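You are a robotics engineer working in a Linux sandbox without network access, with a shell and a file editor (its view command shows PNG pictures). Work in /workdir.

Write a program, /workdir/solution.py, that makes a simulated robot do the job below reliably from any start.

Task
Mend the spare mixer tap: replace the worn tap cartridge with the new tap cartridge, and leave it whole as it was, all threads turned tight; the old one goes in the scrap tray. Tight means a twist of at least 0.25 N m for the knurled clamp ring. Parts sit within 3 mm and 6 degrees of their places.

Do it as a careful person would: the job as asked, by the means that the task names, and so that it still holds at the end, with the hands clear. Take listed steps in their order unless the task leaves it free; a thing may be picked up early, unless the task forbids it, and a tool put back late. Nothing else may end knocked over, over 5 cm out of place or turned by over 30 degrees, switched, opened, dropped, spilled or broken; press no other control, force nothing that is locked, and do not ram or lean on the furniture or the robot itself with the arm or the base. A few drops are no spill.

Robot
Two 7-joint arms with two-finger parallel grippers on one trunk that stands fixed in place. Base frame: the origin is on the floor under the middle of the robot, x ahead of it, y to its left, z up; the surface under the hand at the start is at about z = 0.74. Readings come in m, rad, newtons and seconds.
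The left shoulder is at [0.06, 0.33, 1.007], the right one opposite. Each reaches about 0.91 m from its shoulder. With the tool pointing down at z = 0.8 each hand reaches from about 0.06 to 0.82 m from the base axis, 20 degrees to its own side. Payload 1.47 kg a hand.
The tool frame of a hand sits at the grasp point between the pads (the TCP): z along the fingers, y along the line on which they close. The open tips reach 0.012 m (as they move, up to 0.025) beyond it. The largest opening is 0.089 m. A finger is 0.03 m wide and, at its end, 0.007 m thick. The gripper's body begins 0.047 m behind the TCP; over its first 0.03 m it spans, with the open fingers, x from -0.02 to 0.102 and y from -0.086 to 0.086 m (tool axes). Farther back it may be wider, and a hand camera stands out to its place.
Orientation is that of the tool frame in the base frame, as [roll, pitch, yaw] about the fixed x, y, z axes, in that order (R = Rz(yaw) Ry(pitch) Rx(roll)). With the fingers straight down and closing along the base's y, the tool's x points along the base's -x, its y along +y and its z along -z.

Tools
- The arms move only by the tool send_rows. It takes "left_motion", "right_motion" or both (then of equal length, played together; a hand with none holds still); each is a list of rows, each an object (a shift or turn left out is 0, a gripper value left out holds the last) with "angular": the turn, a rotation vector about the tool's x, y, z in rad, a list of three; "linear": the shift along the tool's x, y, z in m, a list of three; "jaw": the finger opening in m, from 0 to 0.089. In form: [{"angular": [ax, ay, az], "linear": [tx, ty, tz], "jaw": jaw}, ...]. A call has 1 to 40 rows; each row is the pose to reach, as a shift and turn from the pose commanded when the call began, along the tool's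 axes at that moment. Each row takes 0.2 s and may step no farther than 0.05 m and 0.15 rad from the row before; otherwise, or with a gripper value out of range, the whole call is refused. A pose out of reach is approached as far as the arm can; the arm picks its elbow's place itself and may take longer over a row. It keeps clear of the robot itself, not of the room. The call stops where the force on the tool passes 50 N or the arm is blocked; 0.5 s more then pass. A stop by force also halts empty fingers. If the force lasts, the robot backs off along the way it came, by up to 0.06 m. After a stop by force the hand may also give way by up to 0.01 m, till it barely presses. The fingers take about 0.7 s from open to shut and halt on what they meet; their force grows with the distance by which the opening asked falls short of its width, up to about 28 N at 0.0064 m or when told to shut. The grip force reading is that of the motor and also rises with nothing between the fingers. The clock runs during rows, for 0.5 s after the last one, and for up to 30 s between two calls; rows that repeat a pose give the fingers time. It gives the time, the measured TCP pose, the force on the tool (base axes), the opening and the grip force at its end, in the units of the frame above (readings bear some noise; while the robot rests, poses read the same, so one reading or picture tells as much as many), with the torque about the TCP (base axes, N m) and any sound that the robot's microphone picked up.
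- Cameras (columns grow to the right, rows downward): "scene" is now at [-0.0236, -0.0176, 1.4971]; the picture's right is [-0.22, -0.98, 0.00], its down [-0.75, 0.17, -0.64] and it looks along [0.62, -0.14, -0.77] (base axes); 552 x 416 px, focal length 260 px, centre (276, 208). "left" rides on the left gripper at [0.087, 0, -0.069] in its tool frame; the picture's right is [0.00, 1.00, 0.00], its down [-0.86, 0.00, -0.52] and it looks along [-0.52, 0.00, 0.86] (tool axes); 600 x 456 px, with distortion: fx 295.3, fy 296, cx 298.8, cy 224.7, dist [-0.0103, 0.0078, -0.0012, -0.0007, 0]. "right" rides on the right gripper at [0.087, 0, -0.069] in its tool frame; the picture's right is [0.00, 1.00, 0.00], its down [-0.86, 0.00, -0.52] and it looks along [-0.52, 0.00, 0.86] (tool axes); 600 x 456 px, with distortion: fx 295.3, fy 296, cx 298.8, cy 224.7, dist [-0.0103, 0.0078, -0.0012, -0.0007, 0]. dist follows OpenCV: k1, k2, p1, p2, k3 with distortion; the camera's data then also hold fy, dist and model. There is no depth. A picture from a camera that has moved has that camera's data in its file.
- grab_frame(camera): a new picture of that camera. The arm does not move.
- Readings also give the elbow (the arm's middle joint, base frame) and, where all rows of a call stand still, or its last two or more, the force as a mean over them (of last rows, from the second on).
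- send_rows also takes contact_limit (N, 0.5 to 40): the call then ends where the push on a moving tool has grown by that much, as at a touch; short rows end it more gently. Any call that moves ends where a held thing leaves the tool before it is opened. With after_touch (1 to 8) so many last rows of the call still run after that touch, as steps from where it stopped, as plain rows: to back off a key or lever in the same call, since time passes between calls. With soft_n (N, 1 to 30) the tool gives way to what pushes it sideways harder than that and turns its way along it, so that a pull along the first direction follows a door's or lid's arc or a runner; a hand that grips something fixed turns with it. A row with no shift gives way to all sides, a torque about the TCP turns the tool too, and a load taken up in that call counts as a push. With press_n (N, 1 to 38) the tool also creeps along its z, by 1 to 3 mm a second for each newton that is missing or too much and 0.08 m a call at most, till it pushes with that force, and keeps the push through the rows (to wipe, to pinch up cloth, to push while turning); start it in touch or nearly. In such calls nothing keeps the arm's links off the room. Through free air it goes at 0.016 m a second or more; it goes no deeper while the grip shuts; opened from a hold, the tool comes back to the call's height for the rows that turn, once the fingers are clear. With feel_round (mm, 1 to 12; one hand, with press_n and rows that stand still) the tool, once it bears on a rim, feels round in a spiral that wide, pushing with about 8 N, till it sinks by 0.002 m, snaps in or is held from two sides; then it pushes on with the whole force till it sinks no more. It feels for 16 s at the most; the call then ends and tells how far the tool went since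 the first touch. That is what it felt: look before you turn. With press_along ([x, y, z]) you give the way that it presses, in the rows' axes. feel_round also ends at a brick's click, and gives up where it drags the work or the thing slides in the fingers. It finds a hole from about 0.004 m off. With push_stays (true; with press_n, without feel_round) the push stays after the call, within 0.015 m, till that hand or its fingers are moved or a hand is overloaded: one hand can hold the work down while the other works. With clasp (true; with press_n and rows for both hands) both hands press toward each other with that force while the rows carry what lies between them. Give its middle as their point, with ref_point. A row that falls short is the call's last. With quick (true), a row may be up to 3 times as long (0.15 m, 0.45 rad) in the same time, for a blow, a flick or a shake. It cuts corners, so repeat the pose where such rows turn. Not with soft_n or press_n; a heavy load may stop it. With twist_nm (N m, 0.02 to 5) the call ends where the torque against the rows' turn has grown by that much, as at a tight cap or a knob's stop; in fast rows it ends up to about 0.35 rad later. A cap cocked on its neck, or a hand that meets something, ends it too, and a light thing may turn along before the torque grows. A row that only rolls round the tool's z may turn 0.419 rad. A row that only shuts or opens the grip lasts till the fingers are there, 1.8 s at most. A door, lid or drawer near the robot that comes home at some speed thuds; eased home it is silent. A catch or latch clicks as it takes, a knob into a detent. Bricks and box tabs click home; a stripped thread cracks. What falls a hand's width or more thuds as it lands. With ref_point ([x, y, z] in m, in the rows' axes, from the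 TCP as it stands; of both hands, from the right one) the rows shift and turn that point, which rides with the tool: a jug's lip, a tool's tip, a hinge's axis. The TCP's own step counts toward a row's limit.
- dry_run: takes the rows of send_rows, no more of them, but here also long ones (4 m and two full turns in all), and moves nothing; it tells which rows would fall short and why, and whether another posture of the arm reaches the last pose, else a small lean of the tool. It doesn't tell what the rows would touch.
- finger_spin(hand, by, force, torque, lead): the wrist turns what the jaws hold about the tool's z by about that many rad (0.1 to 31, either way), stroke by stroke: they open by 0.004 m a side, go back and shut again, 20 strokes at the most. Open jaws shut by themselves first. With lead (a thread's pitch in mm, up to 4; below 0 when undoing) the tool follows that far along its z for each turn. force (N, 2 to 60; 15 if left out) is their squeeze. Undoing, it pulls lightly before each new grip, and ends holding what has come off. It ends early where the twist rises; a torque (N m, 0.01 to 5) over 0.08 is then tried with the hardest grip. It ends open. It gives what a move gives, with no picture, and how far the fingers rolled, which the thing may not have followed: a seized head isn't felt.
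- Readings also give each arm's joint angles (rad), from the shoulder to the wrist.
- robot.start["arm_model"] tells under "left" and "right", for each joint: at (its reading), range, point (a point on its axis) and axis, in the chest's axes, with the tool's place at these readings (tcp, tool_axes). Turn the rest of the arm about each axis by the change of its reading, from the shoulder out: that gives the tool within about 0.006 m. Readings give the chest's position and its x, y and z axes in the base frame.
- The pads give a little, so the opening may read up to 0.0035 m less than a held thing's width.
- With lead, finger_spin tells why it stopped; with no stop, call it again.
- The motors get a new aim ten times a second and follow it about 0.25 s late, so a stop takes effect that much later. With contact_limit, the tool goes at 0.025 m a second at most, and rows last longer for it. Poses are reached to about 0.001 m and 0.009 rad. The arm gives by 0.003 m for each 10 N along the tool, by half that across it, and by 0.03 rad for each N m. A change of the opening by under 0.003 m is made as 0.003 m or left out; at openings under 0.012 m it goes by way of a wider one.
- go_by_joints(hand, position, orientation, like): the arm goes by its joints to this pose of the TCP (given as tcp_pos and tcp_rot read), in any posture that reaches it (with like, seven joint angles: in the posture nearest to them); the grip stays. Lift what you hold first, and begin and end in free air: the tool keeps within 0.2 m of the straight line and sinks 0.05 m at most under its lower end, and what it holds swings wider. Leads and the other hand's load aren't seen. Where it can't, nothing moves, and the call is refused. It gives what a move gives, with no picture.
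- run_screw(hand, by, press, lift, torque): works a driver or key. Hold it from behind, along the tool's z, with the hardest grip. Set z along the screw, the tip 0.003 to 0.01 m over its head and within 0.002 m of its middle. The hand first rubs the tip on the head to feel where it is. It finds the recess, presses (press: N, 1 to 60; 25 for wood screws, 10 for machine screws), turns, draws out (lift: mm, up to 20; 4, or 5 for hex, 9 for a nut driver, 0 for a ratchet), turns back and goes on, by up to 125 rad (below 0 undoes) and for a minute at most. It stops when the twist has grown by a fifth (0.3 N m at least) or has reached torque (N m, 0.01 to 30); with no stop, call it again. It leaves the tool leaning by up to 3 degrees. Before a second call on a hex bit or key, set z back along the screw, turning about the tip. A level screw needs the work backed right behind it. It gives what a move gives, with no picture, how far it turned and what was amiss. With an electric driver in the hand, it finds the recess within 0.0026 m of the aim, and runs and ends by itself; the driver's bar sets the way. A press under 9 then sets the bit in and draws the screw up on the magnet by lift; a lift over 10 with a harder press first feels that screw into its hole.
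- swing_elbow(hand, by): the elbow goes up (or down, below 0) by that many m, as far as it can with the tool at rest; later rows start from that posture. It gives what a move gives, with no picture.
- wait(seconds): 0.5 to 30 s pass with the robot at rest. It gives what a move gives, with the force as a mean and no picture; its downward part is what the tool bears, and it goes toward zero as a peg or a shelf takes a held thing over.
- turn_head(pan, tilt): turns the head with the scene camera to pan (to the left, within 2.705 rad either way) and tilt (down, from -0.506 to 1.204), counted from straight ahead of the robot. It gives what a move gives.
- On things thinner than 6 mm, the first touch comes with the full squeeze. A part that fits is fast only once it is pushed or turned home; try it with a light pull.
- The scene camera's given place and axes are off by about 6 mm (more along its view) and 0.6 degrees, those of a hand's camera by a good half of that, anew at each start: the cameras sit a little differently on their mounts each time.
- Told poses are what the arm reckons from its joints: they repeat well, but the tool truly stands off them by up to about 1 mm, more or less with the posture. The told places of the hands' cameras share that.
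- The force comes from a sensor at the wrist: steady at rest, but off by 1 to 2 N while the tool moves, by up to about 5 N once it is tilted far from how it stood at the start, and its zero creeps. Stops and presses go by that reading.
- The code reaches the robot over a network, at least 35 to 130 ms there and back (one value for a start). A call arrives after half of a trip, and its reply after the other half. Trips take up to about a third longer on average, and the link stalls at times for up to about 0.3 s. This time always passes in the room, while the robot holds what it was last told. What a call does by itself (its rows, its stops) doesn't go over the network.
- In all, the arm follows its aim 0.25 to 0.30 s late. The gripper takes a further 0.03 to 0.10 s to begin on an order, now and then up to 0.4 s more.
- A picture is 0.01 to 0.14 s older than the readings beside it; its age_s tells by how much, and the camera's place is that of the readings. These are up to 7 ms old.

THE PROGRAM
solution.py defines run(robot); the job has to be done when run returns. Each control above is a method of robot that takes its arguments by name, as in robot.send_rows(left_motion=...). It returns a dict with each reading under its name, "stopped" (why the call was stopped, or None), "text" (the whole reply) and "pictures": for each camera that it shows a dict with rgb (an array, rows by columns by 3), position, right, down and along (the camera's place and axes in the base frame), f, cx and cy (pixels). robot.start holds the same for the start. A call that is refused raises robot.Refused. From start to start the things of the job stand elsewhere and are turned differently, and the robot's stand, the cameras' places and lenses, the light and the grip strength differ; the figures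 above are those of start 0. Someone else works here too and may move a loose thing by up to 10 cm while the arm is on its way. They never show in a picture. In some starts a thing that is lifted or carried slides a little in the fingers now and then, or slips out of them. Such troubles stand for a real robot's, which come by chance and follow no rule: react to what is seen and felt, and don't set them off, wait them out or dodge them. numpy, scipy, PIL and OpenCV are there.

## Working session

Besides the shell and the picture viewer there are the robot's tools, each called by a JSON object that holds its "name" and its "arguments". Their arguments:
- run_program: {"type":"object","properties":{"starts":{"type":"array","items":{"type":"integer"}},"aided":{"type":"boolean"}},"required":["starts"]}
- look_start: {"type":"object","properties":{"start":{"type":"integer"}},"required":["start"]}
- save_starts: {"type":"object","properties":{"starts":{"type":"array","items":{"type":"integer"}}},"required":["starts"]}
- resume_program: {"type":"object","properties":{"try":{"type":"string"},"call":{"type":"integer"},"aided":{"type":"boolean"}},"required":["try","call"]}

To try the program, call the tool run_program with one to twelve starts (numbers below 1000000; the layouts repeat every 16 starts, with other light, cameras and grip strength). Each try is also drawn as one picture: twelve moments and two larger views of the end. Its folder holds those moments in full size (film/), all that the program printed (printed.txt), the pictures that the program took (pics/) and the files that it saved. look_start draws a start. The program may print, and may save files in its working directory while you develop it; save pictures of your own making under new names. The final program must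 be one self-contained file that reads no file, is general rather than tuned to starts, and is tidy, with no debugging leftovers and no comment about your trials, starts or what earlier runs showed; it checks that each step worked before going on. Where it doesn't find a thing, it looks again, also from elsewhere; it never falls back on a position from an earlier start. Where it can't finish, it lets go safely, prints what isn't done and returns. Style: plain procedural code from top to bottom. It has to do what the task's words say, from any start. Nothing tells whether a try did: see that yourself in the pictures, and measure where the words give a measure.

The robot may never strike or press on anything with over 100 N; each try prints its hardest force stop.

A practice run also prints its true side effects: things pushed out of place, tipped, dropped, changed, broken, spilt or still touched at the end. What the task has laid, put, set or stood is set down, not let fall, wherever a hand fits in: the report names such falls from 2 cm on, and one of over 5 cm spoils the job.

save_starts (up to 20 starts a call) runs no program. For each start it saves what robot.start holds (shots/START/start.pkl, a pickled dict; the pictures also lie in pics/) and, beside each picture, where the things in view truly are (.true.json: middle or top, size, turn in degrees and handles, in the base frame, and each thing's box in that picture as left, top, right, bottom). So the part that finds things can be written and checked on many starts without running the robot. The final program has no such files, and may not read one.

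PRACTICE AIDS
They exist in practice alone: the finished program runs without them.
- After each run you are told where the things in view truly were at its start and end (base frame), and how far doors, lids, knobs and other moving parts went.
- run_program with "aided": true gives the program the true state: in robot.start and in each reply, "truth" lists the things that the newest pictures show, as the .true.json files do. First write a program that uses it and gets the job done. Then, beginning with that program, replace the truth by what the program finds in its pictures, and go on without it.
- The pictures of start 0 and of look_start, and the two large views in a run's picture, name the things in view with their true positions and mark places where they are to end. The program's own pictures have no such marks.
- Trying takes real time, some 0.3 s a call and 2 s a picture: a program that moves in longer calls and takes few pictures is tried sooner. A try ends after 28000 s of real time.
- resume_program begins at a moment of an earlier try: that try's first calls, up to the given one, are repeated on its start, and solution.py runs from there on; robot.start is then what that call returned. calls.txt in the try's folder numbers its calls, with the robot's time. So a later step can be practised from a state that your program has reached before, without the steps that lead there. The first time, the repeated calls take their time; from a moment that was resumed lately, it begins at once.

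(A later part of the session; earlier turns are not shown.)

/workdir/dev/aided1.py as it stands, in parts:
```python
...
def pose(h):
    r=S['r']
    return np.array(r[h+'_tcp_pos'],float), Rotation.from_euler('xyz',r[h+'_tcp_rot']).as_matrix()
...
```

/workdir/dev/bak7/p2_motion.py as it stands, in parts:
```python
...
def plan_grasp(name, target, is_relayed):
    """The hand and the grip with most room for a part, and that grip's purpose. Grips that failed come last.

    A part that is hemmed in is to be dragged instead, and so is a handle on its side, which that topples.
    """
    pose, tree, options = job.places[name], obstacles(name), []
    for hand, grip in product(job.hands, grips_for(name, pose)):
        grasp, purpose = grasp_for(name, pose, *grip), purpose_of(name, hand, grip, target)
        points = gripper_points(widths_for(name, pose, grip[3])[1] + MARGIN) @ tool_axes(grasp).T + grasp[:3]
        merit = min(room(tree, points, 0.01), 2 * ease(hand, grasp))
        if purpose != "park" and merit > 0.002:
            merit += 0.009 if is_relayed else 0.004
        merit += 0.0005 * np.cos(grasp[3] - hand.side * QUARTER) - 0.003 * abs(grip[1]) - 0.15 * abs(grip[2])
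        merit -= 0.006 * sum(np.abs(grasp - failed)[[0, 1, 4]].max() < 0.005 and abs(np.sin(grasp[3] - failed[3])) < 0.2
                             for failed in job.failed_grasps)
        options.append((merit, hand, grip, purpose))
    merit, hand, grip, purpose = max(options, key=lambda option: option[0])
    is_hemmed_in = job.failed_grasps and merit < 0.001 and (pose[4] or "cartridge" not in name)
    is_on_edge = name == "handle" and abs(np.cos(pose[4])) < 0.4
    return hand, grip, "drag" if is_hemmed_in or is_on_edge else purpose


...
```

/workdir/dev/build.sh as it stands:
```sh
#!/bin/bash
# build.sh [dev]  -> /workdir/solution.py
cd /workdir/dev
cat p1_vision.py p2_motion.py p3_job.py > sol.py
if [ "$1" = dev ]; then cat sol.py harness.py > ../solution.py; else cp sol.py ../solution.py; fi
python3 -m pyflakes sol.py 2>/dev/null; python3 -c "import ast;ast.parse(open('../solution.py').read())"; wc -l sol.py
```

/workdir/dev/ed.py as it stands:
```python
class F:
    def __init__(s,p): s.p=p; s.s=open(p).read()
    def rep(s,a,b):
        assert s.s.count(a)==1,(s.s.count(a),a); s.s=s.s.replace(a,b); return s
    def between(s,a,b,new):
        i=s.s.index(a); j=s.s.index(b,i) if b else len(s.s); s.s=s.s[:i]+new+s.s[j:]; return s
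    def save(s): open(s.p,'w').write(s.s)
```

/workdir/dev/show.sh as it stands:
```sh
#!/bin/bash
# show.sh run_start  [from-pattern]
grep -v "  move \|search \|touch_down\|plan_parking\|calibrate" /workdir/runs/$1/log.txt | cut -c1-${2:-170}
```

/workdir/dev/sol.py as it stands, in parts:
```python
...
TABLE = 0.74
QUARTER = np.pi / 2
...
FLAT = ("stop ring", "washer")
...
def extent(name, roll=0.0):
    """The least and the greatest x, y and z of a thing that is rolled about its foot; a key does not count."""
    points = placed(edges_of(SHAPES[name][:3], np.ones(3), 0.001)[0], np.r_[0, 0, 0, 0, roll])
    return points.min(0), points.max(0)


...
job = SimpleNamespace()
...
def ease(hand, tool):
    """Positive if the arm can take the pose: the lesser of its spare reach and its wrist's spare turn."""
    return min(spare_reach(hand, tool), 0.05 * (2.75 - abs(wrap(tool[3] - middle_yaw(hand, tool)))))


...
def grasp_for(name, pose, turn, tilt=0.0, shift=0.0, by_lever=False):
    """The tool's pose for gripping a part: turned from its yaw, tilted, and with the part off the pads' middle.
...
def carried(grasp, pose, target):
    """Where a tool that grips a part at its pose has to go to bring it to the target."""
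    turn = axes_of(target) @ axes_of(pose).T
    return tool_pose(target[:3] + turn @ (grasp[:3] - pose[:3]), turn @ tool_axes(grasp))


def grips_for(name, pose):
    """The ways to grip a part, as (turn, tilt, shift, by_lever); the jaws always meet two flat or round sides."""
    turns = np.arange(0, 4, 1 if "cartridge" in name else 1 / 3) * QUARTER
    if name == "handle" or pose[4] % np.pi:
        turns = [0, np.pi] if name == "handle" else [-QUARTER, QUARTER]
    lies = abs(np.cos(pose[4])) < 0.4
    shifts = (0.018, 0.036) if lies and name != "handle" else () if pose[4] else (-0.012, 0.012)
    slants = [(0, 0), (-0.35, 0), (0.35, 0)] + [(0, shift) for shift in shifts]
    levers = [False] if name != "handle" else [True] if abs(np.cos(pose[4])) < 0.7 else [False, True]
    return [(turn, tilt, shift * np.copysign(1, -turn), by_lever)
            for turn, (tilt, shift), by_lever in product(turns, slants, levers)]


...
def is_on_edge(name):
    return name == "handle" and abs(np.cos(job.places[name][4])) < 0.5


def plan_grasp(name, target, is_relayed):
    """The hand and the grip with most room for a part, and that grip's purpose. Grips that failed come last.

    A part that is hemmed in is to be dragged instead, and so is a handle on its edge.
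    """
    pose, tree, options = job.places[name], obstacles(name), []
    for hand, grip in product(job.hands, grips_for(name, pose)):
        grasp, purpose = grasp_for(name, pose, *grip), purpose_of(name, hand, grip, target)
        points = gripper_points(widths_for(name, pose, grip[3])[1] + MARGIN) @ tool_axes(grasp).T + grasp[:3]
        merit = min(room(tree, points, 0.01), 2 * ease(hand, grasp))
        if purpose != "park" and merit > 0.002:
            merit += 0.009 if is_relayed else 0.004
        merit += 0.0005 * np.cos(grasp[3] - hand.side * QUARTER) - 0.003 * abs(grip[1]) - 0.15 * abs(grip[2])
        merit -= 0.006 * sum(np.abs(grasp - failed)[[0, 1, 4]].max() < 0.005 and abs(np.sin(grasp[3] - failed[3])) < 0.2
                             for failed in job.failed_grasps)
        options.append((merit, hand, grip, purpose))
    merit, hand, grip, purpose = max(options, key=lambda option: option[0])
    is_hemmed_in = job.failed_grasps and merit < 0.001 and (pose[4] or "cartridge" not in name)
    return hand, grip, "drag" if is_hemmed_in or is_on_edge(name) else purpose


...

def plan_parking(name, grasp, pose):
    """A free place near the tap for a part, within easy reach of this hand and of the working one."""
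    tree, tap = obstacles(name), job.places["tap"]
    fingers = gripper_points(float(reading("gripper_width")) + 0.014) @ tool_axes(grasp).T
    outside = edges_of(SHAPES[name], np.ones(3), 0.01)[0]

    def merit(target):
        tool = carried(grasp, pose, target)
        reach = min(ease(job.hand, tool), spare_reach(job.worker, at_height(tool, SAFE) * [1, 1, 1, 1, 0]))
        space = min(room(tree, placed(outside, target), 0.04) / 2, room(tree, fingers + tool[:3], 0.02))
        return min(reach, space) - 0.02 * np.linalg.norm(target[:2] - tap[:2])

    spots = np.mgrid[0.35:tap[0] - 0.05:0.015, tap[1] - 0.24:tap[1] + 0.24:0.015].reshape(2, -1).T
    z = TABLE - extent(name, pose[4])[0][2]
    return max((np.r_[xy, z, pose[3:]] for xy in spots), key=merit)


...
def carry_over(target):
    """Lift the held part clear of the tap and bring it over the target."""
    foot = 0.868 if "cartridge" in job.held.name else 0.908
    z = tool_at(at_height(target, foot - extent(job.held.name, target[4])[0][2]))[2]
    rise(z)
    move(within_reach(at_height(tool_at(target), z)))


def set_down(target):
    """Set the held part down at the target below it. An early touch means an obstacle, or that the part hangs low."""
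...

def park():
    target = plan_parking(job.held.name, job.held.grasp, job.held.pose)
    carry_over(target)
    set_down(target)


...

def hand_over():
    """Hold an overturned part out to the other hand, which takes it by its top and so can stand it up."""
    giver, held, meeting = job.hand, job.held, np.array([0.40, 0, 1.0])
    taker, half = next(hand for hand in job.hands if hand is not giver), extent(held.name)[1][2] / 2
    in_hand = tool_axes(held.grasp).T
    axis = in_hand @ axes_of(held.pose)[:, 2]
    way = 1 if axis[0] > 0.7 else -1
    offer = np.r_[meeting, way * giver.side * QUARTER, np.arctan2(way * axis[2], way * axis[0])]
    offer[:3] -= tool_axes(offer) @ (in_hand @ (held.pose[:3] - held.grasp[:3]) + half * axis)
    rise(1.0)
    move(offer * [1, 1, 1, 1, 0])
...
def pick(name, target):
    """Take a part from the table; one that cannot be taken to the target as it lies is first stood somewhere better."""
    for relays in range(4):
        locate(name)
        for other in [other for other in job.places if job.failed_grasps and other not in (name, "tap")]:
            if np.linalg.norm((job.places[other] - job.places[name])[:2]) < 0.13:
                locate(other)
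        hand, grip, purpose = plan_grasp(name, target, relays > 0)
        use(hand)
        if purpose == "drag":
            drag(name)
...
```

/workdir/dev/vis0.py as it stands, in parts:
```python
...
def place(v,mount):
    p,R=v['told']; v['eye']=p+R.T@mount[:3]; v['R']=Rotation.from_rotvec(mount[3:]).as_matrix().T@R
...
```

{"name": "resume_program", "arguments": {"try": "029_start55", "call": 375, "aided": true}}

```text
start 55: the program ran to its end; ended at 904 s after 11 calls; force stops 0; side effects: tap cover is still touched; picture: runs/032_start55/film.png
truly, at the start (base frame, m): new tap cartridge middle [0.739, -0.109, 0.777], turned -97.0 degrees; tap handle middle [0.65, -0.06, 0.887], turned -90.0 degrees; tap cover middle [0.65, -0.03, 0.854], turned -90.0 degrees; tap scrap top [0.483, 0.037, 0.744], turned 73.0 degrees; scrap tray middle [0.483, 0.037, 0.751], turned 73.0 degrees; valve knob middle [0.53, 0.215, 0.751], turned -90.0 degrees; swivel spout middle [0.522, 0.36, 0.815], turned -90.0 degrees; carbon cartridge middle [0.57, 0.285, 0.78], turned -90.0 degrees; sediment cartridge middle [0.615, 0.215, 0.78], turned -90.0 degrees
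truly, at the end (base frame, m): tap handle middle [0.57, -0.068, 0.755], turned -76.0 degrees; tap cover middle [0.65, -0.03, 0.854], turned -90.0 degrees; worn tap cartridge middle [0.482, 0.038, 0.781], turned -90.0 degrees; tap scrap top [0.483, 0.037, 0.744], turned 73.0 degrees; scrap tray middle [0.483, 0.037, 0.751], turned 73.0 degrees; sediment cartridge middle [0.615, 0.215, 0.78], turned -90.0 degrees; valve knob middle [0.53, 0.215, 0.751], turned -90.0 degrees; tap leaflet middle [0.9, -0.096, 0.873], turned -95.0 degrees; carbon cartridge middle [0.57, 0.285, 0.78], turned -90.0 degrees; mineral cartridge middle [0.66, 0.285, 0.78], turned -90.0 degrees; swivel spout middle [0.522, 0.36, 0.815], turned -90.0 degrees; housing seal middle [0.545, 0.425, 0.758], turned -90.0 degrees
```

```bash
cd /workdir; r=$(ls -d runs/*_start55 | tail -1); grep "EXP\|TRUE\|POSE\|END\|press\|touch_down\|Error" $r/log.txt | cut -c1-190
```

```text
887 #4 EXP push 1 0.033 0.05
888 #6 TRUE ([0.57, -0.068, 0.755], -76.0, 90, [0.728, 0.783])
892 #9 POSE [573.3 -26.9 760.0 285 90]
904 #11 END something was in the way
```

```bash
cd /workdir/dev; ./build.sh dev; cat hook_top.py >> ../solution.py; python3 mkresume.py 029_start55 58 '_try([(_push, -1, 0.034, 0.06), (_push, -1, 0.034, 0.06)])'
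```

```text
1185 sol.py
call 375
```

{"name": "resume_program", "arguments": {"try": "029_start55", "call": 375, "aided": true}}

```text
start 55: the program ran to its end; ended at 912 s after 18 calls; force stops 0; side effects: none; picture: runs/033_start55/film.png
truly, at the start (base frame, m): new tap cartridge middle [0.739, -0.109, 0.777], turned -97.0 degrees; tap handle middle [0.65, -0.06, 0.887], turned -90.0 degrees; tap cover middle [0.65, -0.03, 0.854], turned -90.0 degrees; tap scrap top [0.483, 0.037, 0.744], turned 73.0 degrees; scrap tray middle [0.483, 0.037, 0.751], turned 73.0 degrees; valve knob middle [0.53, 0.215, 0.751], turned -90.0 degrees; swivel spout middle [0.522, 0.36, 0.815], turned -90.0 degrees; carbon cartridge middle [0.57, 0.285, 0.78], turned -90.0 degrees; sediment cartridge middle [0.615, 0.215, 0.78], turned -90.0 degrees
truly, at the end (base frame, m): tap handle middle [0.47, -0.136, 0.755], turned -53.0 degrees; tap cover middle [0.65, -0.03, 0.854], turned -90.0 degrees; worn tap cartridge middle [0.482, 0.038, 0.781], turned -90.0 degrees; tap scrap top [0.483, 0.037, 0.744], turned 73.0 degrees; scrap tray middle [0.483, 0.037, 0.751], turned 73.0 degrees; valve knob middle [0.53, 0.215, 0.751], turned -90.0 degrees; swivel spout middle [0.522, 0.36, 0.815], turned -90.0 degrees; sediment cartridge middle [0.615, 0.215, 0.78], turned -90.0 degrees; housing seal middle [0.545, 0.425, 0.758], turned -90.0 degrees; carbon cartridge middle [0.57, 0.285, 0.78], turned -90.0 degrees
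```

```bash
cd /workdir; r=$(ls -d runs/*_start55 | tail -1); grep "EXP\|TRUE\|POSE\|END\|press\|touch_down\|Error" $r/log.txt | cut -c1-190; ls $r/pics | head -20
```

```text
888 #4 EXP push -1 0.034 0.06
889 #6 TRUE ([0.506, -0.11, 0.755], -55.0, 90, [0.728, 0.783])
892 #9 POSE [500.3 -77.5 760.0 306 90]
907 #13 EXP push -1 0.034 0.06
909 #15 TRUE ([0.47, -0.136, 0.755], -53.0, 90, [0.728, 0.783])
912 #18 POSE [463.0 -103.6 760.0 310 90]
427_right.json
427_right.png
433_right.json
433_right.png
436_right.json
436_right.png
442_right.json
442_right.png
445_right.json
445_right.png
```

```bash
cd /workdir; python3 -c "
from PIL import Image
import numpy as np
ims=[Image.open(p) for p in ('runs/033_start55/pics/433_right.png','runs/033_start55/pics/436_right.png','runs/033_start55/pics/442_right.png','runs/033_start55/pics/445_right.png')]
W=Image.new('RGB',(1200,912))
for i,im in enumerate(ims): W.paste(im,((i%2)*600,(i//2)*456))
W.save('dev/pics/a.png' if __import__('os').path.isdir('dev/pics') else 'pics/a.png')
"; ls pics dev/pics 2>/dev/null | head -3
```

```text
pics:
a.png
b.png
```

View /workdir/pics/a.png

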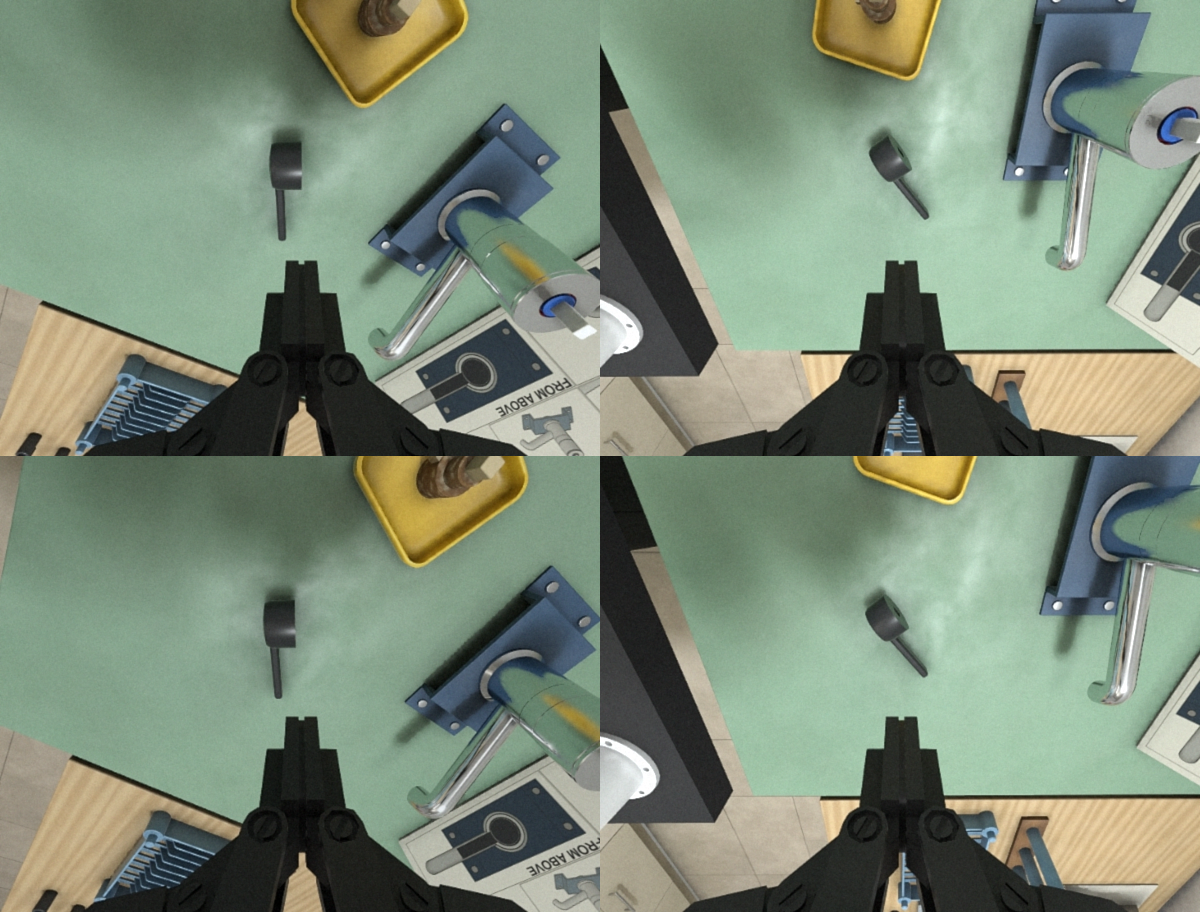

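```bash
cd /workdir/dev; cp bak7/*.py .; cat > edit8.py <<'EOF'
from ed import F
f=F('p2_motion.py')
f.between('def grips_for(name, pose):','def plan_grasp','''def is_on_edge(name, pose):
    return name == "handle" and abs(np.cos(pose[4])) < 0.7


def grips_for(name, pose):
    """The ways to grip a part, as (turn, tilt, shift, by_lever); the jaws always meet two flat or round sides."""
    turns = np.arange(0, 4, 1 if "cartridge" in name else 1 / 3) * QUARTER
    if name == "handle":
        turns = [np.copysign(QUARTER, -np.sin(pose[4]))] if is_on_edge(name, pose) else [0, np.pi]
    elif pose[4] % np.pi:
        turns = [-QUARTER, QUARTER]
    holds = [(turn, False) for turn in turns] + [(0, True), (np.pi, True)] * (name == "handle")
    shifts = (0.018, 0.036) if abs(np.cos(pose[4])) < 0.4 and name != "handle" else () if pose[4] else (-0.012, 0.012)
    slants = [(0, 0), (-0.35, 0), (0.35, 0)] + [(0, shift) for shift in shifts]
    return [(turn, tilt, shift * np.copysign(1, -turn), by_lever)
            for (turn, by_lever), (tilt, shift) in product(holds, slants)]


def purpose_of(name, hand, grip, target):
    """What a grip is good for: to "place" the part at the target, to "hand over", to "turn over" or only to "park"."""
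    pose, (_, tilt, shift, by_lever) = job.places[name], grip
    if tilt or by_lever or shift and pose[4]:
        return "park"
    if is_on_edge(name, pose):
        return "turn over"
    if name not in FLAT and np.cos(pose[4]) < (-0.98 if name == "handle" else 0.35):
        return "hand over"
    if hand is job.worker and not pose[4] and ease(hand, carried(grasp_for(name, pose, *grip), pose, target)) > 0.003:
        return "place"
    return "park"


''')
f.rep('''    A part that is hemmed in is to be dragged instead, and so is a handle on its side, which that topples.
''','''    A part that is hemmed in is to be dragged into the open first.
''')
f.rep('''    is_on_edge = name == "handle" and abs(np.cos(pose[4])) < 0.4
    return hand, grip, "drag" if is_hemmed_in or is_on_edge else purpose
''','''    return hand, grip, "drag" if is_hemmed_in else purpose
''')
f.rep('''def plan_parking(name, grasp, pose):
    """A free place near the tap for a part, within easy reach of this hand and of the working one."""
''','''def plan_parking(name, grasp, pose, attitude):
    """A free place near the tap for a part at this yaw and roll, within easy reach of this and the working hand."""
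''')
f.rep('''    z = TABLE - extent(name, pose[4])[0][2]
    return max((np.r_[xy, z, pose[3:]] for xy in spots), key=merit)''','''    z = TABLE - extent(name, attitude[1])[0][2]
    return max((np.r_[xy, z, attitude] for xy in spots), key=merit)''')
f.save()
f=F('p3_job.py')
f.rep('''def park():
    target = plan_parking(job.held.name, job.held.grasp, job.held.pose)
    carry_over(target)
''','''def park(turn_over=False):
    """Set the held part down at a free place; to turn it over, so far tilted that it settles on its top."""
    held = job.held
    tilted = held.pose[3] - held.grasp[3] + 2.7 * job.hand.side, np.copysign(2.6, np.sin(held.pose[4]))
    target = plan_parking(held.name, held.grasp, held.pose, tilted if turn_over else held.pose[3:])
    carry_over(target)
''')
f.rep('''            hand_over()
        park()
''','''            hand_over()
        park(purpose == "turn over")
''')
f.rep("for relays in range(4):","for relays in range(5):")
f.save()
EOF
python3 edit8.py && ./build.sh dev && python3 mkresume.py 029_start55 58 'job.first_felt[0.901] = 0.0; job.places["handle"] = np.array([0.5357, -0.0546, 0.76, np.radians(305), QUARTER]); persist(put_on, "handle"); withdraw()'; awk 'length>120' sol.py
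```

```text
1185 sol.py
call 375
```

{"name": "resume_program", "arguments": {"try": "029_start55", "call": 375, "aided": true}}

```text
start 55: the program ran to its end; ended at 2376 s after 522 calls; force stops 0; side effects: none; picture: runs/034_start55/film.png
truly, at the start (base frame, m): new tap cartridge middle [0.739, -0.109, 0.777], turned -97.0 degrees; tap handle middle [0.65, -0.06, 0.887], turned -90.0 degrees; tap cover middle [0.65, -0.03, 0.854], turned -90.0 degrees; tap scrap top [0.483, 0.037, 0.744], turned 73.0 degrees; scrap tray middle [0.483, 0.037, 0.751], turned 73.0 degrees; valve knob middle [0.53, 0.215, 0.751], turned -90.0 degrees; swivel spout middle [0.522, 0.36, 0.815], turned -90.0 degrees; carbon cartridge middle [0.57, 0.285, 0.78], turned -90.0 degrees; sediment cartridge middle [0.615, 0.215, 0.78], turned -90.0 degrees
truly, at the end (base frame, m): tap handle middle [0.65, -0.06, 0.888], turned -91.0 degrees; tap cover middle [0.65, -0.03, 0.854], turned -90.0 degrees; worn tap cartridge middle [0.482, 0.038, 0.781], turned -90.0 degrees; tap scrap top [0.483, 0.037, 0.744], turned 73.0 degrees; swivel spout middle [0.522, 0.36, 0.815], turned -90.0 degrees; housing seal middle [0.545, 0.425, 0.758], turned -90.0 degrees; carbon cartridge middle [0.57, 0.285, 0.78], turned -90.0 degrees
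966 put on handle: it slipped out of the fingers
1355 put on handle: no grip takes it to its place
1731 put on handle: no grip takes it to its place
1950 put on handle: it slipped out of the fingers
2198 put on handle: it is no longer where it was
```

```bash
cd /workdir; r=$(ls -d runs/*_start55 | tail -1); grep -v "search \|calibrate" $r/log.txt | cut -c1-190 | head -48; echo ...; dev/show.sh $(basename $r) | tail -12
```

```text
876 #1         move [535.7 -54.6 970.0 -90 0]   off [-0.1 0.7 -0.2 -0 0] F [0.8, -0.6, 0.5] w 0.0202
876 #2  locate handle -> None [535.7 -54.7 760.0 305 90]ERR [-5.3 32.3 32.0 0 90] (2.0s)
876 #2  plan_grasp handle [650.3 -30.7 874.0 270 0] False -> (right, (0, 0, 0.0000, True), park)  
880 #3         move [548.4 -107.0 970.0 305 0]   off [0.1 -0.1 0.9 0 -0] F [0.9, -0.6, 0.3] w 0.0299
887 #5         move [548.4 -107.0 822.0 305 0] 6  off [0.2 0.7 0.1 0 -0] F [1.3, -0.7, 0.6] w 0.0299
887 #6  recheck handle -> None v2 [535.8 -55.6 760.0 305 90]ERR [-5.2 31.4 32.0 -0 90] 
889 #7         move [547.6 -108.1 807.0 305 0] 6  off [-0.3 -0.7 0.0 0 -0] F [1.5, -0.6, 0.2] w 0.0299
892 #8         move [547.6 -108.1 772.0 305 0] 4  off [-0.3 0.2 -0.2 -0 0] F [1.4, -0.9, 0.3] w 0.0299
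896 #10         move [547.3 -108.0 806.9 -56 0] 10  off [0.4 0.4 0.7 -0 -0] F [1.0, -0.5, -0.2] w 0.0079
896 #10  lift handle [535.8 -55.6 760.0 -56 90] -> None offset [49.8 20.  12. ] 
896 #10  plan_parking handle [547.3 -108.0 771.9 -56 0] [519.2 -66.9 760.1 -56 90] [-0.9726, 1.5708] -> [530.0 -75.7 760.0 -56 90]  
899 #11         move [547.7 -107.6 939.8 -56 0]   off [-0.7 -0.7 -0.3 0 0] F [1.1, -0.5, -0.4] w 0.0079
899 #12         move [558.1 -116.8 939.8 -56 0]   off [0.2 -0.6 -0.6 -0 -0] F [0.8, -0.9, 0.5] w 0.0079
907 #14         move [558.1 -116.8 783.8 -56 0] 4  off [0.0 0.5 0.3 -0 0] F [1.0, -0.6, -0.1] w 0.0079
909 #15         move [558.1 -116.8 711.8 -56 0] 3 touch off [0.6 0.3 63.8 -0 -0] F [0.9, -0.8, 0.9] w 0.0079
909 #15  touch_down [558.1 -116.8 771.8 -56 0] 0.0600 -> 0.0038  
912 #17         move [558.6 -116.6 805.6 -56 0] 6  off [0.1 -0.1 0.1 -0 -0] F [1.0, -0.6, 0.6] w 0.022
915 #18         move [558.7 -116.7 970.0 -56 -0]   off [-0.3 -0.9 0.2 -0 0] F [1.0, -0.8, 0.3] w 0.022
916 #19         move [530.0 -75.7 970.0 -90 0]   off [-1.1 -0.0 -0.2 0 -0] F [0.8, -0.6, 0.6] w 0.022
919 #21         move [546.9 -64.9 970.0 -90 0]   off [0.8 -0.3 0.5 -0 -0] F [1.1, -0.4, 0.7] w 0.022
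922 #23         move [546.9 -64.9 970.0 -180 0]   off [-0.2 0.4 -0.6 -0 -0] F [1.0, -0.6, 0.6] w 0.022
926 #25         move [546.9 -64.9 970.0 -270 0]   off [0.0 -0.6 0.2 0 0] F [1.1, -0.5, 0.5] w 0.022
926 #26   inspect handle [546.9 -64.9 760.0 305 90] -> [547.6 -66.3 760.0 303 90]  (18.4s)
926 #26  locate handle -> None [547.6 -66.3 760.0 303 90]ERR [-4.4 30.7 32.0 -1 90] (20.1s)
926 #26  plan_grasp handle [650.3 -30.7 874.0 270 0] True -> (right, (0, 0, 0.0000, True), park)  
951 #28         move [557.8 -119.2 970.0 303 0]   off [-0.9 0.1 -0.3 0 -0] F [1.2, -0.6, 0.4] w 0.0299
958 #30         move [557.8 -119.2 822.0 303 0] 6  off [0.2 0.4 -0.3 0 0] F [0.7, -0.5, 0.7] w 0.0299
958 #31  recheck handle -> None v7 [546.5 -65.6 760.0 304 90]ERR [-5.5 31.4 32.0 0 90] 
960 #32         move [558.0 -118.2 807.0 304 0] 6  off [-0.5 -0.4 0.0 -0 -0] F [0.7, -0.7, 0.5] w 0.0299
962 #33         move [558.0 -118.2 772.0 304 0] 4  off [0.8 0.2 0.2 0 0] F [0.9, -0.5, 0.4] w 0.0299
964 #35    >> stopped in row 11 (right hand): the held thing left the tool; the commanded pose is now the measured one
966 #35 PRINT put on handle: it slipped out of the fingers
970 #37         move [558.1 -118.3 970.0 -56 0]   off [-0.1 0.0 0.2 0 0] F [0.6, -0.8, 0.3] w 0.014
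972 #38         move [650.3 -30.7 960.0 -90 0]   off [0.9 -0.4 0.4 -0 0] F [1.2, -0.6, 0.7] w 0.0202
974 #40         move [650.3 -30.7 938.0 -90 0] 4  off [-0.2 0.3 -0.3 0 0] F [0.9, -0.8, 0.6] w 0.0202
977 #41         move [650.3 -30.7 916.0 -90 0] 3  off [-0.4 0.3 -0.1 0 -0] F [0.6, -0.9, 0.5] w 0.0202
977 #41   touch_down [650.3 -30.7 926.0 -90 0] -> -0.0101  
978 #42         move [649.9 -30.4 945.0 -90 -0]   off [-0.2 -0.2 -0.3 0 0] F [0.8, -0.5, -0.2] w 0.0202
978 #42  feel_top handle -> -0.0101  
979 #43         move [649.7 -30.6 970.0 -90 -0]   off [0.1 -0.1 0.2 0 0] F [0.8, -0.7, 0.0] w 0.0202
981 #44         move [558.1 -118.1 970.0 -90 0]   off [-1.2 0.0 -0.3 -0 0] F [1.1, -0.9, 0.2] w 0.0202
994 #46         move [554.1 -75.3 970.0 -90 0]   off [0.2 0.7 0.2 -0 0] F [0.9, -1.0, 0.0] w 0.0202
997 #48         move [554.1 -75.3 970.0 -180 0]   off [0.1 0.2 0.0 0 -0] F [1.0, -1.0, 0.1] w 0.0202
1000 #50         move [554.1 -75.3 970.0 -270 0]   off [0.4 -1.0 0.0 -0 0] F [0.7, -1.2, 0.2] w 0.0202
1000 #51   inspect handle [554.1 -75.3 760.0 307 90] -> [554.6 -77.8 760.0 303 90]  (19.0s)
1000 #51  locate handle -> None [554.6 -77.8 760.0 303 90]ERR [-4.4 30.2 32.0 -1 90] (30.6s)
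1026 #53         move [554.6 -77.8 970.0 -90 0]   off [-0.2 0.3 0.0 0 -0] F [0.9, -0.9, 0.3] w 0.0202
1026 #54  locate handle -> None [553.7 -75.9 760.0 305 90]ERR [-5.3 32.1 32.0 1 90] (2.3s)
...
2269 #484    press {'press_n': 4} [0.5304, -0.1004, 0.7908] [1.7, 0.7, 3.0]
2274 #484  drag handle -> None  
2284 #487   straighten -> None  
2297 #495   inspect handle [528.1 -99.8 740.0 446 0] -> [529.3 -100.9 740.0 444 0]  (12.3s)
2297 #495  locate handle -> None [529.3 -100.9 740.0 444 0]ERR [0.9 -2.0 0.0 -1 0] (14.4s)
2297 #495  plan_grasp handle [650.3 -30.7 874.0 270 0] True -> (right, (3.1416, 0, -0.0000, False), place)  
2322 #500  recheck handle -> None v100 [528.4 -99.5 740.0 445 0]ERR [0.0 -0.6 0.0 -0 0] 
2331 #505  lift handle [529.2 -100.1 740.0 446 0] -> None offset [-0.2  1.  29.1] 
2343 #511    >> the right tool went since the first touch: [0.0006, 0.001, 0.0] | stopped in row 5 (right hand): it sank and bears again, or is held from two sides; the c
2343 #511    press {'press_n': 10, 'feel_round': 3} [0.6508, -0.0281, 0.9041] [-1.0, -1.0, 0.6]
2371 #520  feel_top handle 15 -> -0.0002  
2371 #520 put_on handle -> None  (49.2s)
```

```bash
cd /workdir; dev/show.sh 034_start55 150 | grep "plan_grasp\|PRINT\|locate" | sed -n 6,70p
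```

```text
1000 #51  locate handle -> None [554.6 -77.8 760.0 303 90]ERR [-4.4 30.2 32.0 -1 90] (30.6s)
1026 #54  locate handle -> None [553.7 -75.9 760.0 305 90]ERR [-5.3 32.1 32.0 1 90] (2.3s)
1026 #54  plan_grasp handle [650.3 -30.7 874.0 270 0] False -> (right, (0, 0, 0.0000, True), park)  
1077 #78  locate handle -> None [546.9 -65.6 760.0 303 90]ERR [-5.1 30.4 32.0 -2 90] (20.5s)
1077 #78  plan_grasp handle [650.3 -30.7 874.0 270 0] True -> (right, (0, 0, 0.0000, True), park)  
1148 #103  locate handle -> None [547.3 -66.0 760.0 303 90]ERR [-4.7 30.0 32.0 -1 90] (23.4s)
1148 #103  plan_grasp handle [650.3 -30.7 874.0 270 0] True -> (right, (0, 0, 0.0000, True), park)  
1223 #128  locate handle -> None [547.5 -64.5 760.0 308 90]ERR [-4.5 31.5 32.0 3 90] (21.5s)
1223 #128  plan_grasp handle [650.3 -30.7 874.0 270 0] True -> (right, (0, 0, 0.0000, True), park)  
1296 #153  locate handle -> None [547.9 -66.2 760.0 309 90]ERR [-5.1 31.8 32.0 4 90] (21.3s)
1296 #153  plan_grasp handle [650.3 -30.7 874.0 270 0] True -> (right, (0, 0, 0.0000, True), park)  
1355 #169 PRINT put on handle: no grip takes it to its place
1379 #184  locate handle -> None [546.3 -65.0 760.0 305 90]ERR [-5.7 30.0 32.0 -1 90] (21.7s)
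1404 #187  locate handle -> None [546.2 -62.8 760.0 309 90]ERR [-5.8 32.2 32.0 3 90] (1.8s)
1404 #187  plan_grasp handle [650.3 -30.7 874.0 270 0] False -> (right, (0, 0, 0.0000, True), park)  
1455 #211  locate handle -> None [546.1 -64.6 760.0 305 90]ERR [-5.9 30.4 32.0 -2 90] (20.8s)
1455 #211  plan_grasp handle [650.3 -30.7 874.0 270 0] True -> (right, (0, 0, 0.0000, True), park)  
1528 #236  locate handle -> None [546.5 -64.8 760.0 305 90]ERR [-6.5 30.2 32.0 -2 90] (19.7s)
1528 #236  plan_grasp handle [650.3 -30.7 874.0 270 0] True -> (right, (0, 0, 0.0000, True), park)  
1599 #261  locate handle -> None [546.8 -65.0 760.0 306 90]ERR [-6.2 30.0 32.0 -1 90] (20.7s)
1599 #261  plan_grasp handle [650.3 -30.7 874.0 270 0] True -> (right, (0, 0, 0.0000, True), park)  
1672 #286  locate handle -> None [546.6 -65.1 760.0 305 90]ERR [-6.4 29.9 32.0 -2 90] (21.0s)
1672 #286  plan_grasp handle [650.3 -30.7 874.0 270 0] True -> (right, (0, 0, 0.0000, True), park)  
1731 #302 PRINT put on handle: no grip takes it to its place
1755 #317  locate handle -> None [546.7 -64.4 760.0 305 90]ERR [-6.3 30.6 32.0 -2 90] (20.8s)
1780 #320  locate handle -> None [546.0 -61.8 760.0 310 90]ERR [-7.0 33.2 32.0 3 90] (2.1s)
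1780 #320  plan_grasp handle [650.3 -30.7 874.0 270 0] False -> (right, (0, 0, 0.0000, True), park)  
1830 #344  locate handle -> None [546.9 -64.6 760.0 306 90]ERR [-7.1 30.4 32.0 -2 90] (21.8s)
1830 #344  plan_grasp handle [650.3 -30.7 874.0 270 0] True -> (right, (0, 0, 0.0000, True), park)  
1904 #369  locate handle -> None [545.7 -64.8 760.0 306 90]ERR [-7.3 30.2 32.0 -2 90] (21.8s)
1904 #369  plan_grasp handle [650.3 -30.7 874.0 270 0] True -> (right, (0, 0, 0.0000, True), park)  
1950 #379 PRINT put on handle: it slipped out of the fingers
1981 #395  locate handle -> None [563.7 -170.6 760.0 597 270]ERR [5.7 31.4 32.0 0 90] (18.9s)
1998 #398  locate handle -> None [563.3 -168.9 760.0 593 270]ERR [5.3 33.1 32.0 -4 90] (2.2s)
1998 #398  plan_grasp handle [650.3 -30.7 874.0 270 0] False -> (right, (1.5708, 0, -0.0000, False), turn over)  
2055 #422  locate handle -> None [548.6 -145.8 764.5 469 180]ERR [10.6 -29.8 24.5 -0 180] (14.3s)
2055 #422  plan_grasp handle [650.3 -30.7 874.0 270 0] True -> (left, (0, 0, 0.0000, False), hand over)  
2173 #462  locate handle -> None [546.4 -136.4 740.0 448 0]ERR [0.9 -1.4 0.0 -1 0] (14.1s)
2173 #462  plan_grasp handle [650.3 -30.7 874.0 270 0] True -> (right, (3.1416, 0, -0.0000, False), place)  
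2198 #467 PRINT put on handle: it is no longer where it was
2219 #476  locate handle -> None [576.9 -87.4 740.0 444 0]ERR [1.5 -0.5 0.0 -1 0] (33.5s)
2219 #476  plan_grasp handle [650.3 -30.7 874.0 270 0] False -> (left, (0, 0, 0.0000, True), drag)  
2297 #495  locate handle -> None [529.3 -100.9 740.0 444 0]ERR [0.9 -2.0 0.0 -1 0] (14.4s)
2297 #495  plan_grasp handle [650.3 -30.7 874.0 270 0] True -> (right, (3.1416, 0, -0.0000, False), place)  
```

```bash
cd /workdir/dev; cat > edit9.py <<'EOF'
from ed import F
f=F('p3_job.py')
f.between('def park(turn_over=False):','    carry_over(target)\n    set_down(target)\n\n\ndef back_out','''def park(turn_over=False):
    """Set the held part down at a free place.

    A handle on its edge is turned to face a grip from the side; in that grip it is tilted to settle on its top.
    """
    held, side, (yaw, roll) = job.held, job.hand.side, job.held.pose[3:]
    if is_on_edge(held.name, held.pose):
        lean = np.sign(np.sin(roll))
        yaw, roll = (2.7 * side + lean * QUARTER, 2.6 * lean) if turn_over else ((side + lean) * QUARTER, roll)
    target = plan_parking(held.name, held.grasp, held.pose, (yaw, roll))
''')
f.save()
EOF
python3 edit9.py && ./build.sh dev && python3 mkresume.py 029_start55 58 'job.first_felt[0.901] = 0.0; job.places["handle"] = np.array([0.5357, -0.0546, 0.76, np.radians(305), QUARTER]); persist(put_on, "handle"); withdraw()'; awk 'length>120' sol.py
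```

```text
1190 sol.py
call 375
```

{"name": "resume_program", "arguments": {"try": "029_start55", "call": 375, "aided": true}}

```text
start 55: the program ran to its end; ended at 1333 s after 154 calls; force stops 0; side effects: none; picture: runs/035_start55/film.png
truly, at the start (base frame, m): new tap cartridge middle [0.739, -0.109, 0.777], turned -97.0 degrees; tap handle middle [0.65, -0.06, 0.887], turned -90.0 degrees; tap cover middle [0.65, -0.03, 0.854], turned -90.0 degrees; tap scrap top [0.483, 0.037, 0.744], turned 73.0 degrees; scrap tray middle [0.483, 0.037, 0.751], turned 73.0 degrees; valve knob middle [0.53, 0.215, 0.751], turned -90.0 degrees; swivel spout middle [0.522, 0.36, 0.815], turned -90.0 degrees; carbon cartridge middle [0.57, 0.285, 0.78], turned -90.0 degrees; sediment cartridge middle [0.615, 0.215, 0.78], turned -90.0 degrees
truly, at the end (base frame, m): tap handle middle [0.65, -0.06, 0.887], turned -91.0 degrees; tap cover middle [0.65, -0.03, 0.854], turned -90.0 degrees; worn tap cartridge middle [0.482, 0.038, 0.781], turned -90.0 degrees; tap scrap top [0.483, 0.037, 0.744], turned 73.0 degrees; swivel spout middle [0.522, 0.36, 0.815], turned -90.0 degrees; housing seal middle [0.545, 0.425, 0.758], turned -90.0 degrees; carbon cartridge middle [0.57, 0.285, 0.78], turned -90.0 degrees
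1169 put on handle: it is no longer where it was
```

```bash
cd /workdir; r=$(ls -d runs/*_start55 | tail -1); grep -v "search \|calibrate\|  move" $r/log.txt | cut -c1-190 | head -60
```

```text
876 #2  locate handle -> None [535.7 -54.7 760.0 305 90]ERR [-5.3 32.3 32.0 0 90] (2.0s)
876 #2  plan_grasp handle [650.3 -30.7 874.0 270 0] False -> (right, (0, 0, 0.0000, True), park)  
888 #6  recheck handle -> None v2 [535.7 -55.5 760.0 304 90]ERR [-5.3 31.5 32.0 -1 90] 
896 #10  lift handle [535.7 -55.5 760.0 -56 90] -> None offset [49.8 19.3 12.9] 
896 #10  plan_parking handle [547.3 -107.6 773.1 -56 -0] [519.7 -66.2 759.9 -56 90] (0.0000, 1.5708) -> [440.0 164.3 760.0 0 90]  
911 #15  touch_down [489.7 164.3 773.2 0 -0] 0.0600 -> -0.0000  
930 #26   inspect handle [440.7 183.9 760.0 358 90] -> [440.5 182.3 760.0 359 90]  (11.0s)
930 #26  locate handle -> None [440.5 182.3 760.0 359 90]ERR [-29.5 11.3 32.0 -1 90] (13.1s)
930 #26  plan_grasp handle [650.3 -30.7 874.0 270 0] True -> (right, (-1.5708, 0, 0.0000, False), turn over)  
955 #31  recheck handle -> None v7 [440.4 183.0 760.0 360 90]ERR [-29.6 12.0 32.0 -0 90] 
963 #35  lift handle [440.4 183.0 760.0 -0 90] -> None offset [-5.3  0.4 14. ] 
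963 #35  plan_parking handle [440.0 188.3 774.0 -90 0] [440.0 183.0 760.0 -0 90] (-1.1292, 2.6000) -> [545.0 -90.7 770.4 -65 149]  
980 #40  touch_down [536.6 -94.7 782.1 -155 59] 0.0600 -> -0.0010  
992 #45   straighten -> None  
1023 #56   inspect handle [539.6 -92.5 764.5 296 180] -> [539.8 -91.9 764.5 295 180]  (11.1s)
1023 #56  locate handle -> None [539.8 -91.9 764.5 295 180]ERR [-12.2 26.1 24.5 -0 180] (24.0s)
1023 #56  plan_grasp handle [650.3 -30.7 874.0 270 0] True -> (left, (3.1416, 0, -0.0000, False), hand over)  
1040 #58  straighten -> None  
1052 #62  recheck handle -> None v13 [539.8 -91.9 764.5 295 180]ERR [-12.2 26.1 24.5 -0 180] 
1060 #66  lift handle [539.8 -91.9 764.5 295 180] -> None offset [ 0.1 -0.  14.1] 
1103 #79  hand_over -> None  
1103 #79  plan_parking handle [400.0 0.0 1000.0 90 0] [400.0 0.0 961.4 270 0] (4.7113, 0.0000) -> [545.0 -75.7 740.0 270 0]  
1115 #83  touch_down [545.0 -75.7 778.6 90 0] 0.0600 -> 0.0036  
1128 #88   straighten -> None  
1141 #96   inspect handle [545.5 -73.0 740.0 272 0] -> [546.6 -74.3 740.0 274 0]  (20.1s)
1141 #96  locate handle -> None [546.6 -74.3 740.0 274 0]ERR [1.7 -1.2 0.0 0 0] (22.0s)
1141 #96  plan_grasp handle [650.3 -30.7 874.0 270 0] True -> (right, (3.1416, 0, -0.0000, False), place)  
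1169 #100 PRINT put on handle: it is no longer where it was
1197 #110   inspect handle [576.4 -25.2 740.0 282 0] -> [576.2 -25.9 740.0 282 0]  (23.5s)
1197 #110  locate handle -> None [576.2 -25.9 740.0 282 0]ERR [0.9 -1.4 0.0 1 0] (34.3s)
1227 #113  locate tray -> None [484.2 40.6 740.0 343 0]ERR [1.2 3.6 0.0 -90 0] 
1228 #115  locate worn cartridge -> None [484.0 37.5 744.0 270 0]ERR [0.4 -0.5 0.0 90 0] (2.6s)
1228 #115  plan_grasp handle [650.3 -30.7 874.0 270 0] False -> (right, (0, 0, 0.0000, True), drag)  
1244 #119   touch_down [576.2 -25.9 786.3 330 0] -> 0.0051  
1244 #120    press {'press_n': 4} [0.5334, -0.0507, 0.7902] [2.1, -0.2, 3.6]
1249 #120  drag handle -> None  
1265 #129   inspect handle [537.3 -47.5 740.0 283 0] -> [537.5 -48.9 740.0 282 0]  (18.6s)
1265 #129  locate handle -> None [537.5 -48.9 740.0 282 0]ERR [1.2 -1.3 0.0 1 0] (21.1s)
1265 #129  plan_grasp handle [650.3 -30.7 874.0 270 0] True -> (right, (3.1416, 0, -0.0000, False), place)  
1292 #133  recheck handle -> None v29 [536.8 -48.3 740.0 281 0]ERR [0.6 -0.7 0.0 0 0] 
1301 #138  lift handle [536.5 -48.4 740.0 282 0] -> None offset [ 0.4 -0.1 29. ] 
1310 #143  touch_down [650.3 -30.1 903.0 90 0] -> 0.0008  
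1323 #150   touch_down [650.3 -30.7 926.0 -90 0] -> 0.0004  
1328 #152  feel_top handle 15 -> 0.0001  
1328 #152 put_on handle -> None  (60.0s)
```

```bash
cd /workdir; awk '$2>933 && $2<950' runs/030_start55/calls.txt | head; grep "#19 \|#18 " runs/030_start55/log.txt | grep "search" | tail -2 | cut -c1-120
```

```text
393 934.7 s send_rows
394 934.7 s grab_frame
395 948.0 s send_rows
935 #19       search handle v6 [(0.35, '[519.8 -67.0 764.5 301 180]')] []
935 #19       search handle v6 [(0.28, '[506.6 -75.0 760.0 298 270]')] [0.14]
```

```bash
cd /workdir/dev; ./build.sh dev && python3 mkresume.py 029_start55 58 'job.first_felt[0.901] = 0.0; job.places.pop("handle"); job.lost_at = np.array([0.53, -0.06]); persist(pick, "handle", seat_of("handle")) if 0 else persist(lambda: (pick("handle", seat_of("handle")), insert("handle"))); withdraw()'
```

```text
1190 sol.py
call 375
```

{"name": "resume_program", "arguments": {"try": "030_start55", "call": 394, "aided": true}}

```text
start 55: the program ran to its end; ended at 1474 s after 201 calls; force stops 0; side effects: none; picture: runs/036_start55/film.png
truly, at the start (base frame, m): new tap cartridge middle [0.739, -0.109, 0.777], turned -97.0 degrees; tap handle middle [0.65, -0.06, 0.887], turned -90.0 degrees; tap cover middle [0.65, -0.03, 0.854], turned -90.0 degrees; tap scrap top [0.483, 0.037, 0.744], turned 73.0 degrees; scrap tray middle [0.483, 0.037, 0.751], turned 73.0 degrees; valve knob middle [0.53, 0.215, 0.751], turned -90.0 degrees; swivel spout middle [0.522, 0.36, 0.815], turned -90.0 degrees; carbon cartridge middle [0.57, 0.285, 0.78], turned -90.0 degrees; sediment cartridge middle [0.615, 0.215, 0.78], turned -90.0 degrees
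truly, at the end (base frame, m): tap handle middle [0.651, -0.06, 0.887], turned -90.0 degrees; tap cover middle [0.65, -0.03, 0.854], turned -90.0 degrees; worn tap cartridge middle [0.482, 0.038, 0.781], turned -90.0 degrees; tap scrap top [0.483, 0.037, 0.744], turned 73.0 degrees; swivel spout middle [0.522, 0.36, 0.815], turned -90.0 degrees; housing seal middle [0.545, 0.425, 0.758], turned -90.0 degrees; carbon cartridge middle [0.57, 0.285, 0.78], turned -90.0 degrees
1166 <lambda>: it slipped out of the fingers
1337 <lambda>: it is no longer where it was
```

```bash
cd /workdir; r=$(ls -d runs/*_start55 | tail -1); grep -v "search \|calibrate\|  move" $r/log.txt | cut -c1-190 | head -60
```

```text
945 #8  inspect handle [527.2 -62.6 760.0 308 90] -> [528.9 -60.5 760.0 308 90]  (9.6s)
945 #8 locate handle -> None [528.9 -60.5 760.0 308 90]ERR [-8.1 29.5 32.0 -0 114] (11.6s)
945 #8 plan_grasp handle [650.3 -30.7 874.0 270 0] False -> (right, (0, 0, 0.0000, True), park)  
969 #13 recheck handle -> None v5 [528.4 -61.2 760.0 308 90]ERR [-8.6 28.8 32.0 -0 114] 
978 #17 lift handle [528.4 -61.2 760.0 -52 90] -> None offset [50.2 20.7 11.4] 
978 #17 plan_parking handle [542.9 -113.6 771.4 -52 -0] [512.1 -73.9 760.0 -52 90] (0.0000, 1.5708) -> [440.0 164.3 760.0 0 90]  
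993 #22 touch_down [490.2 164.3 771.4 0 0] 0.0600 -> 0.0005  
1011 #33  inspect handle [437.7 183.8 760.0 362 90] -> [438.2 182.0 760.0 359 90]  (6.3s)
1011 #33 locate handle -> None [438.2 182.0 760.0 359 90]ERR [-28.8 11.0 32.0 -1 90] (7.6s)
1011 #33 plan_grasp handle [650.3 -30.7 874.0 270 0] True -> (right, (-1.5708, 0, 0.0000, False), turn over)  
1031 #38 recheck handle -> None v10 [438.0 182.8 760.0 360 90]ERR [-29.0 11.8 32.0 0 90] 
1040 #42 lift handle [438.0 182.8 760.0 0 90] -> None offset [-5.5  0.6 13.6] 
1040 #42 plan_parking handle [437.4 188.2 773.6 -90 0] [437.4 182.8 760.0 0 90] (-1.1292, 2.6000) -> [545.0 -90.7 770.4 -65 149]  
1056 #47 touch_down [537.0 -94.5 782.0 -155 59] 0.0600 -> 0.0003  
1069 #52  straighten -> None  
1094 #63  inspect handle [535.4 -97.1 764.5 303 180] -> [536.3 -96.4 764.5 304 180]  (6.9s)
1094 #63 locate handle -> None [536.3 -96.4 764.5 304 180]ERR [-16.7 23.6 24.5 -1 180] (15.1s)
1094 #63 plan_grasp handle [650.3 -30.7 874.0 270 0] True -> (right, (0, 0, 0.0000, False), hand over)  
1110 #67 recheck handle -> None v16 [535.8 -96.7 764.5 304 180]ERR [-17.2 23.3 24.5 -1 180] 
1119 #71 lift handle [535.8 -96.7 764.5 304 180] -> None offset [-0.9  0.3 14. ] 
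1164 #85 hand_over -> None  
1164 #85 plan_parking handle [400.0 0.0 1000.0 -90 0] [400.0 0.0 961.4 270 0] (4.7185, 0.0000) -> [545.0 -90.7 740.0 270 0]  
1164 #86    >> heard: thud | stopped in row 6 (left hand): the held thing left the tool; the commanded pose is now the measured one
1166 #86 PRINT <lambda>: it slipped out of the fingers
1179 #91  straighten -> None  
1197 #99  inspect handle [515.9 -111.0 764.5 581 180] -> [516.4 -111.9 764.5 581 180]  (7.0s)
1197 #99 locate handle -> None [516.4 -111.9 764.5 581 180]ERR [23.4 19.1 24.5 -0 180] (13.9s)
1197 #99 plan_grasp handle [650.3 -30.7 874.0 270 0] False -> (left, (3.1416, 0, -0.0000, False), hand over)  
1214 #102 straighten -> None  
1225 #106 recheck handle -> None v21 [516.4 -111.9 764.5 581 180]ERR [23.4 19.1 24.5 -0 180] 
1233 #110 lift handle [516.4 -111.9 764.5 581 180] -> None offset [-0.1  0.4 14.3] 
1278 #124 hand_over -> None  
1278 #124 plan_parking handle [400.0 0.0 1000.0 90 0] [400.0 0.0 961.4 630 0] (11.0001, 0.0000) -> [545.0 -75.7 740.0 630 0]  
1290 #128 touch_down [545.0 -75.7 778.6 90 0] 0.0600 -> 0.0025  
1311 #140  inspect handle [545.0 -75.6 740.0 268 0] -> [546.2 -76.5 740.0 270 0]  (12.5s)
1311 #140 locate handle -> None [546.2 -76.5 740.0 270 0]ERR [1.2 -0.5 0.0 0 0] (13.8s)
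1311 #140 plan_grasp handle [650.3 -30.7 874.0 270 0] True -> (right, (0, 0, 0.0000, False), place)  
1337 #145 PRINT <lambda>: it is no longer where it was
1356 #154  inspect handle [576.1 -28.0 740.0 279 0] -> [576.0 -28.4 740.0 278 0]  (13.5s)
1356 #154 locate handle -> None [576.0 -28.4 740.0 278 0]ERR [1.2 -1.1 0.0 0 0] (20.3s)
1375 #157 locate tray -> None [484.0 40.7 740.0 343 0]ERR [1.0 3.7 0.0 -90 0] 
1376 #159 locate worn cartridge -> None [484.3 37.9 744.0 273 0]ERR [0.7 -0.1 0.0 93 0] (1.6s)
1376 #159 plan_grasp handle [650.3 -30.7 874.0 270 0] False -> (right, (0, 0, 0.0000, True), park)  
1387 #163 recheck handle -> None v33 [575.3 -28.4 740.0 277 0]ERR [0.5 -1.1 0.0 -1 0] 
1395 #167 lift handle [575.3 -28.4 740.0 277 0] -> None offset [50.  -0.3 42.1] 
1395 #167 plan_parking handle [582.1 -77.9 782.2 -82 -0] [575.6 -28.4 740.0 277 0] (4.8430, 0.0000) -> [545.0 -75.7 740.0 277 0]  
1407 #172 touch_down [551.5 -125.2 782.2 -82 -0] 0.0600 -> 0.0085  
1423 #183  inspect handle [546.6 -75.4 740.0 273 0] -> [547.4 -76.6 740.0 275 0]  (12.9s)
1423 #183 locate handle -> None [547.4 -76.6 740.0 275 0]ERR [1.1 -1.5 0.0 0 0] (14.3s)
1423 #183 plan_grasp handle [650.3 -30.7 874.0 270 0] True -> (right, (0, 0, 0.0000, False), place)  
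1450 #188 recheck handle -> None v38 [546.4 -76.3 740.0 275 0]ERR [0.1 -1.2 0.0 -0 0] 
1458 #193 lift handle [546.7 -76.9 740.0 275 0] -> None offset [-0.1  0.3 28.7] 
1467 #198 touch_down [650.2 -30.5 902.7 -90 -0] -> 0.0009  
```

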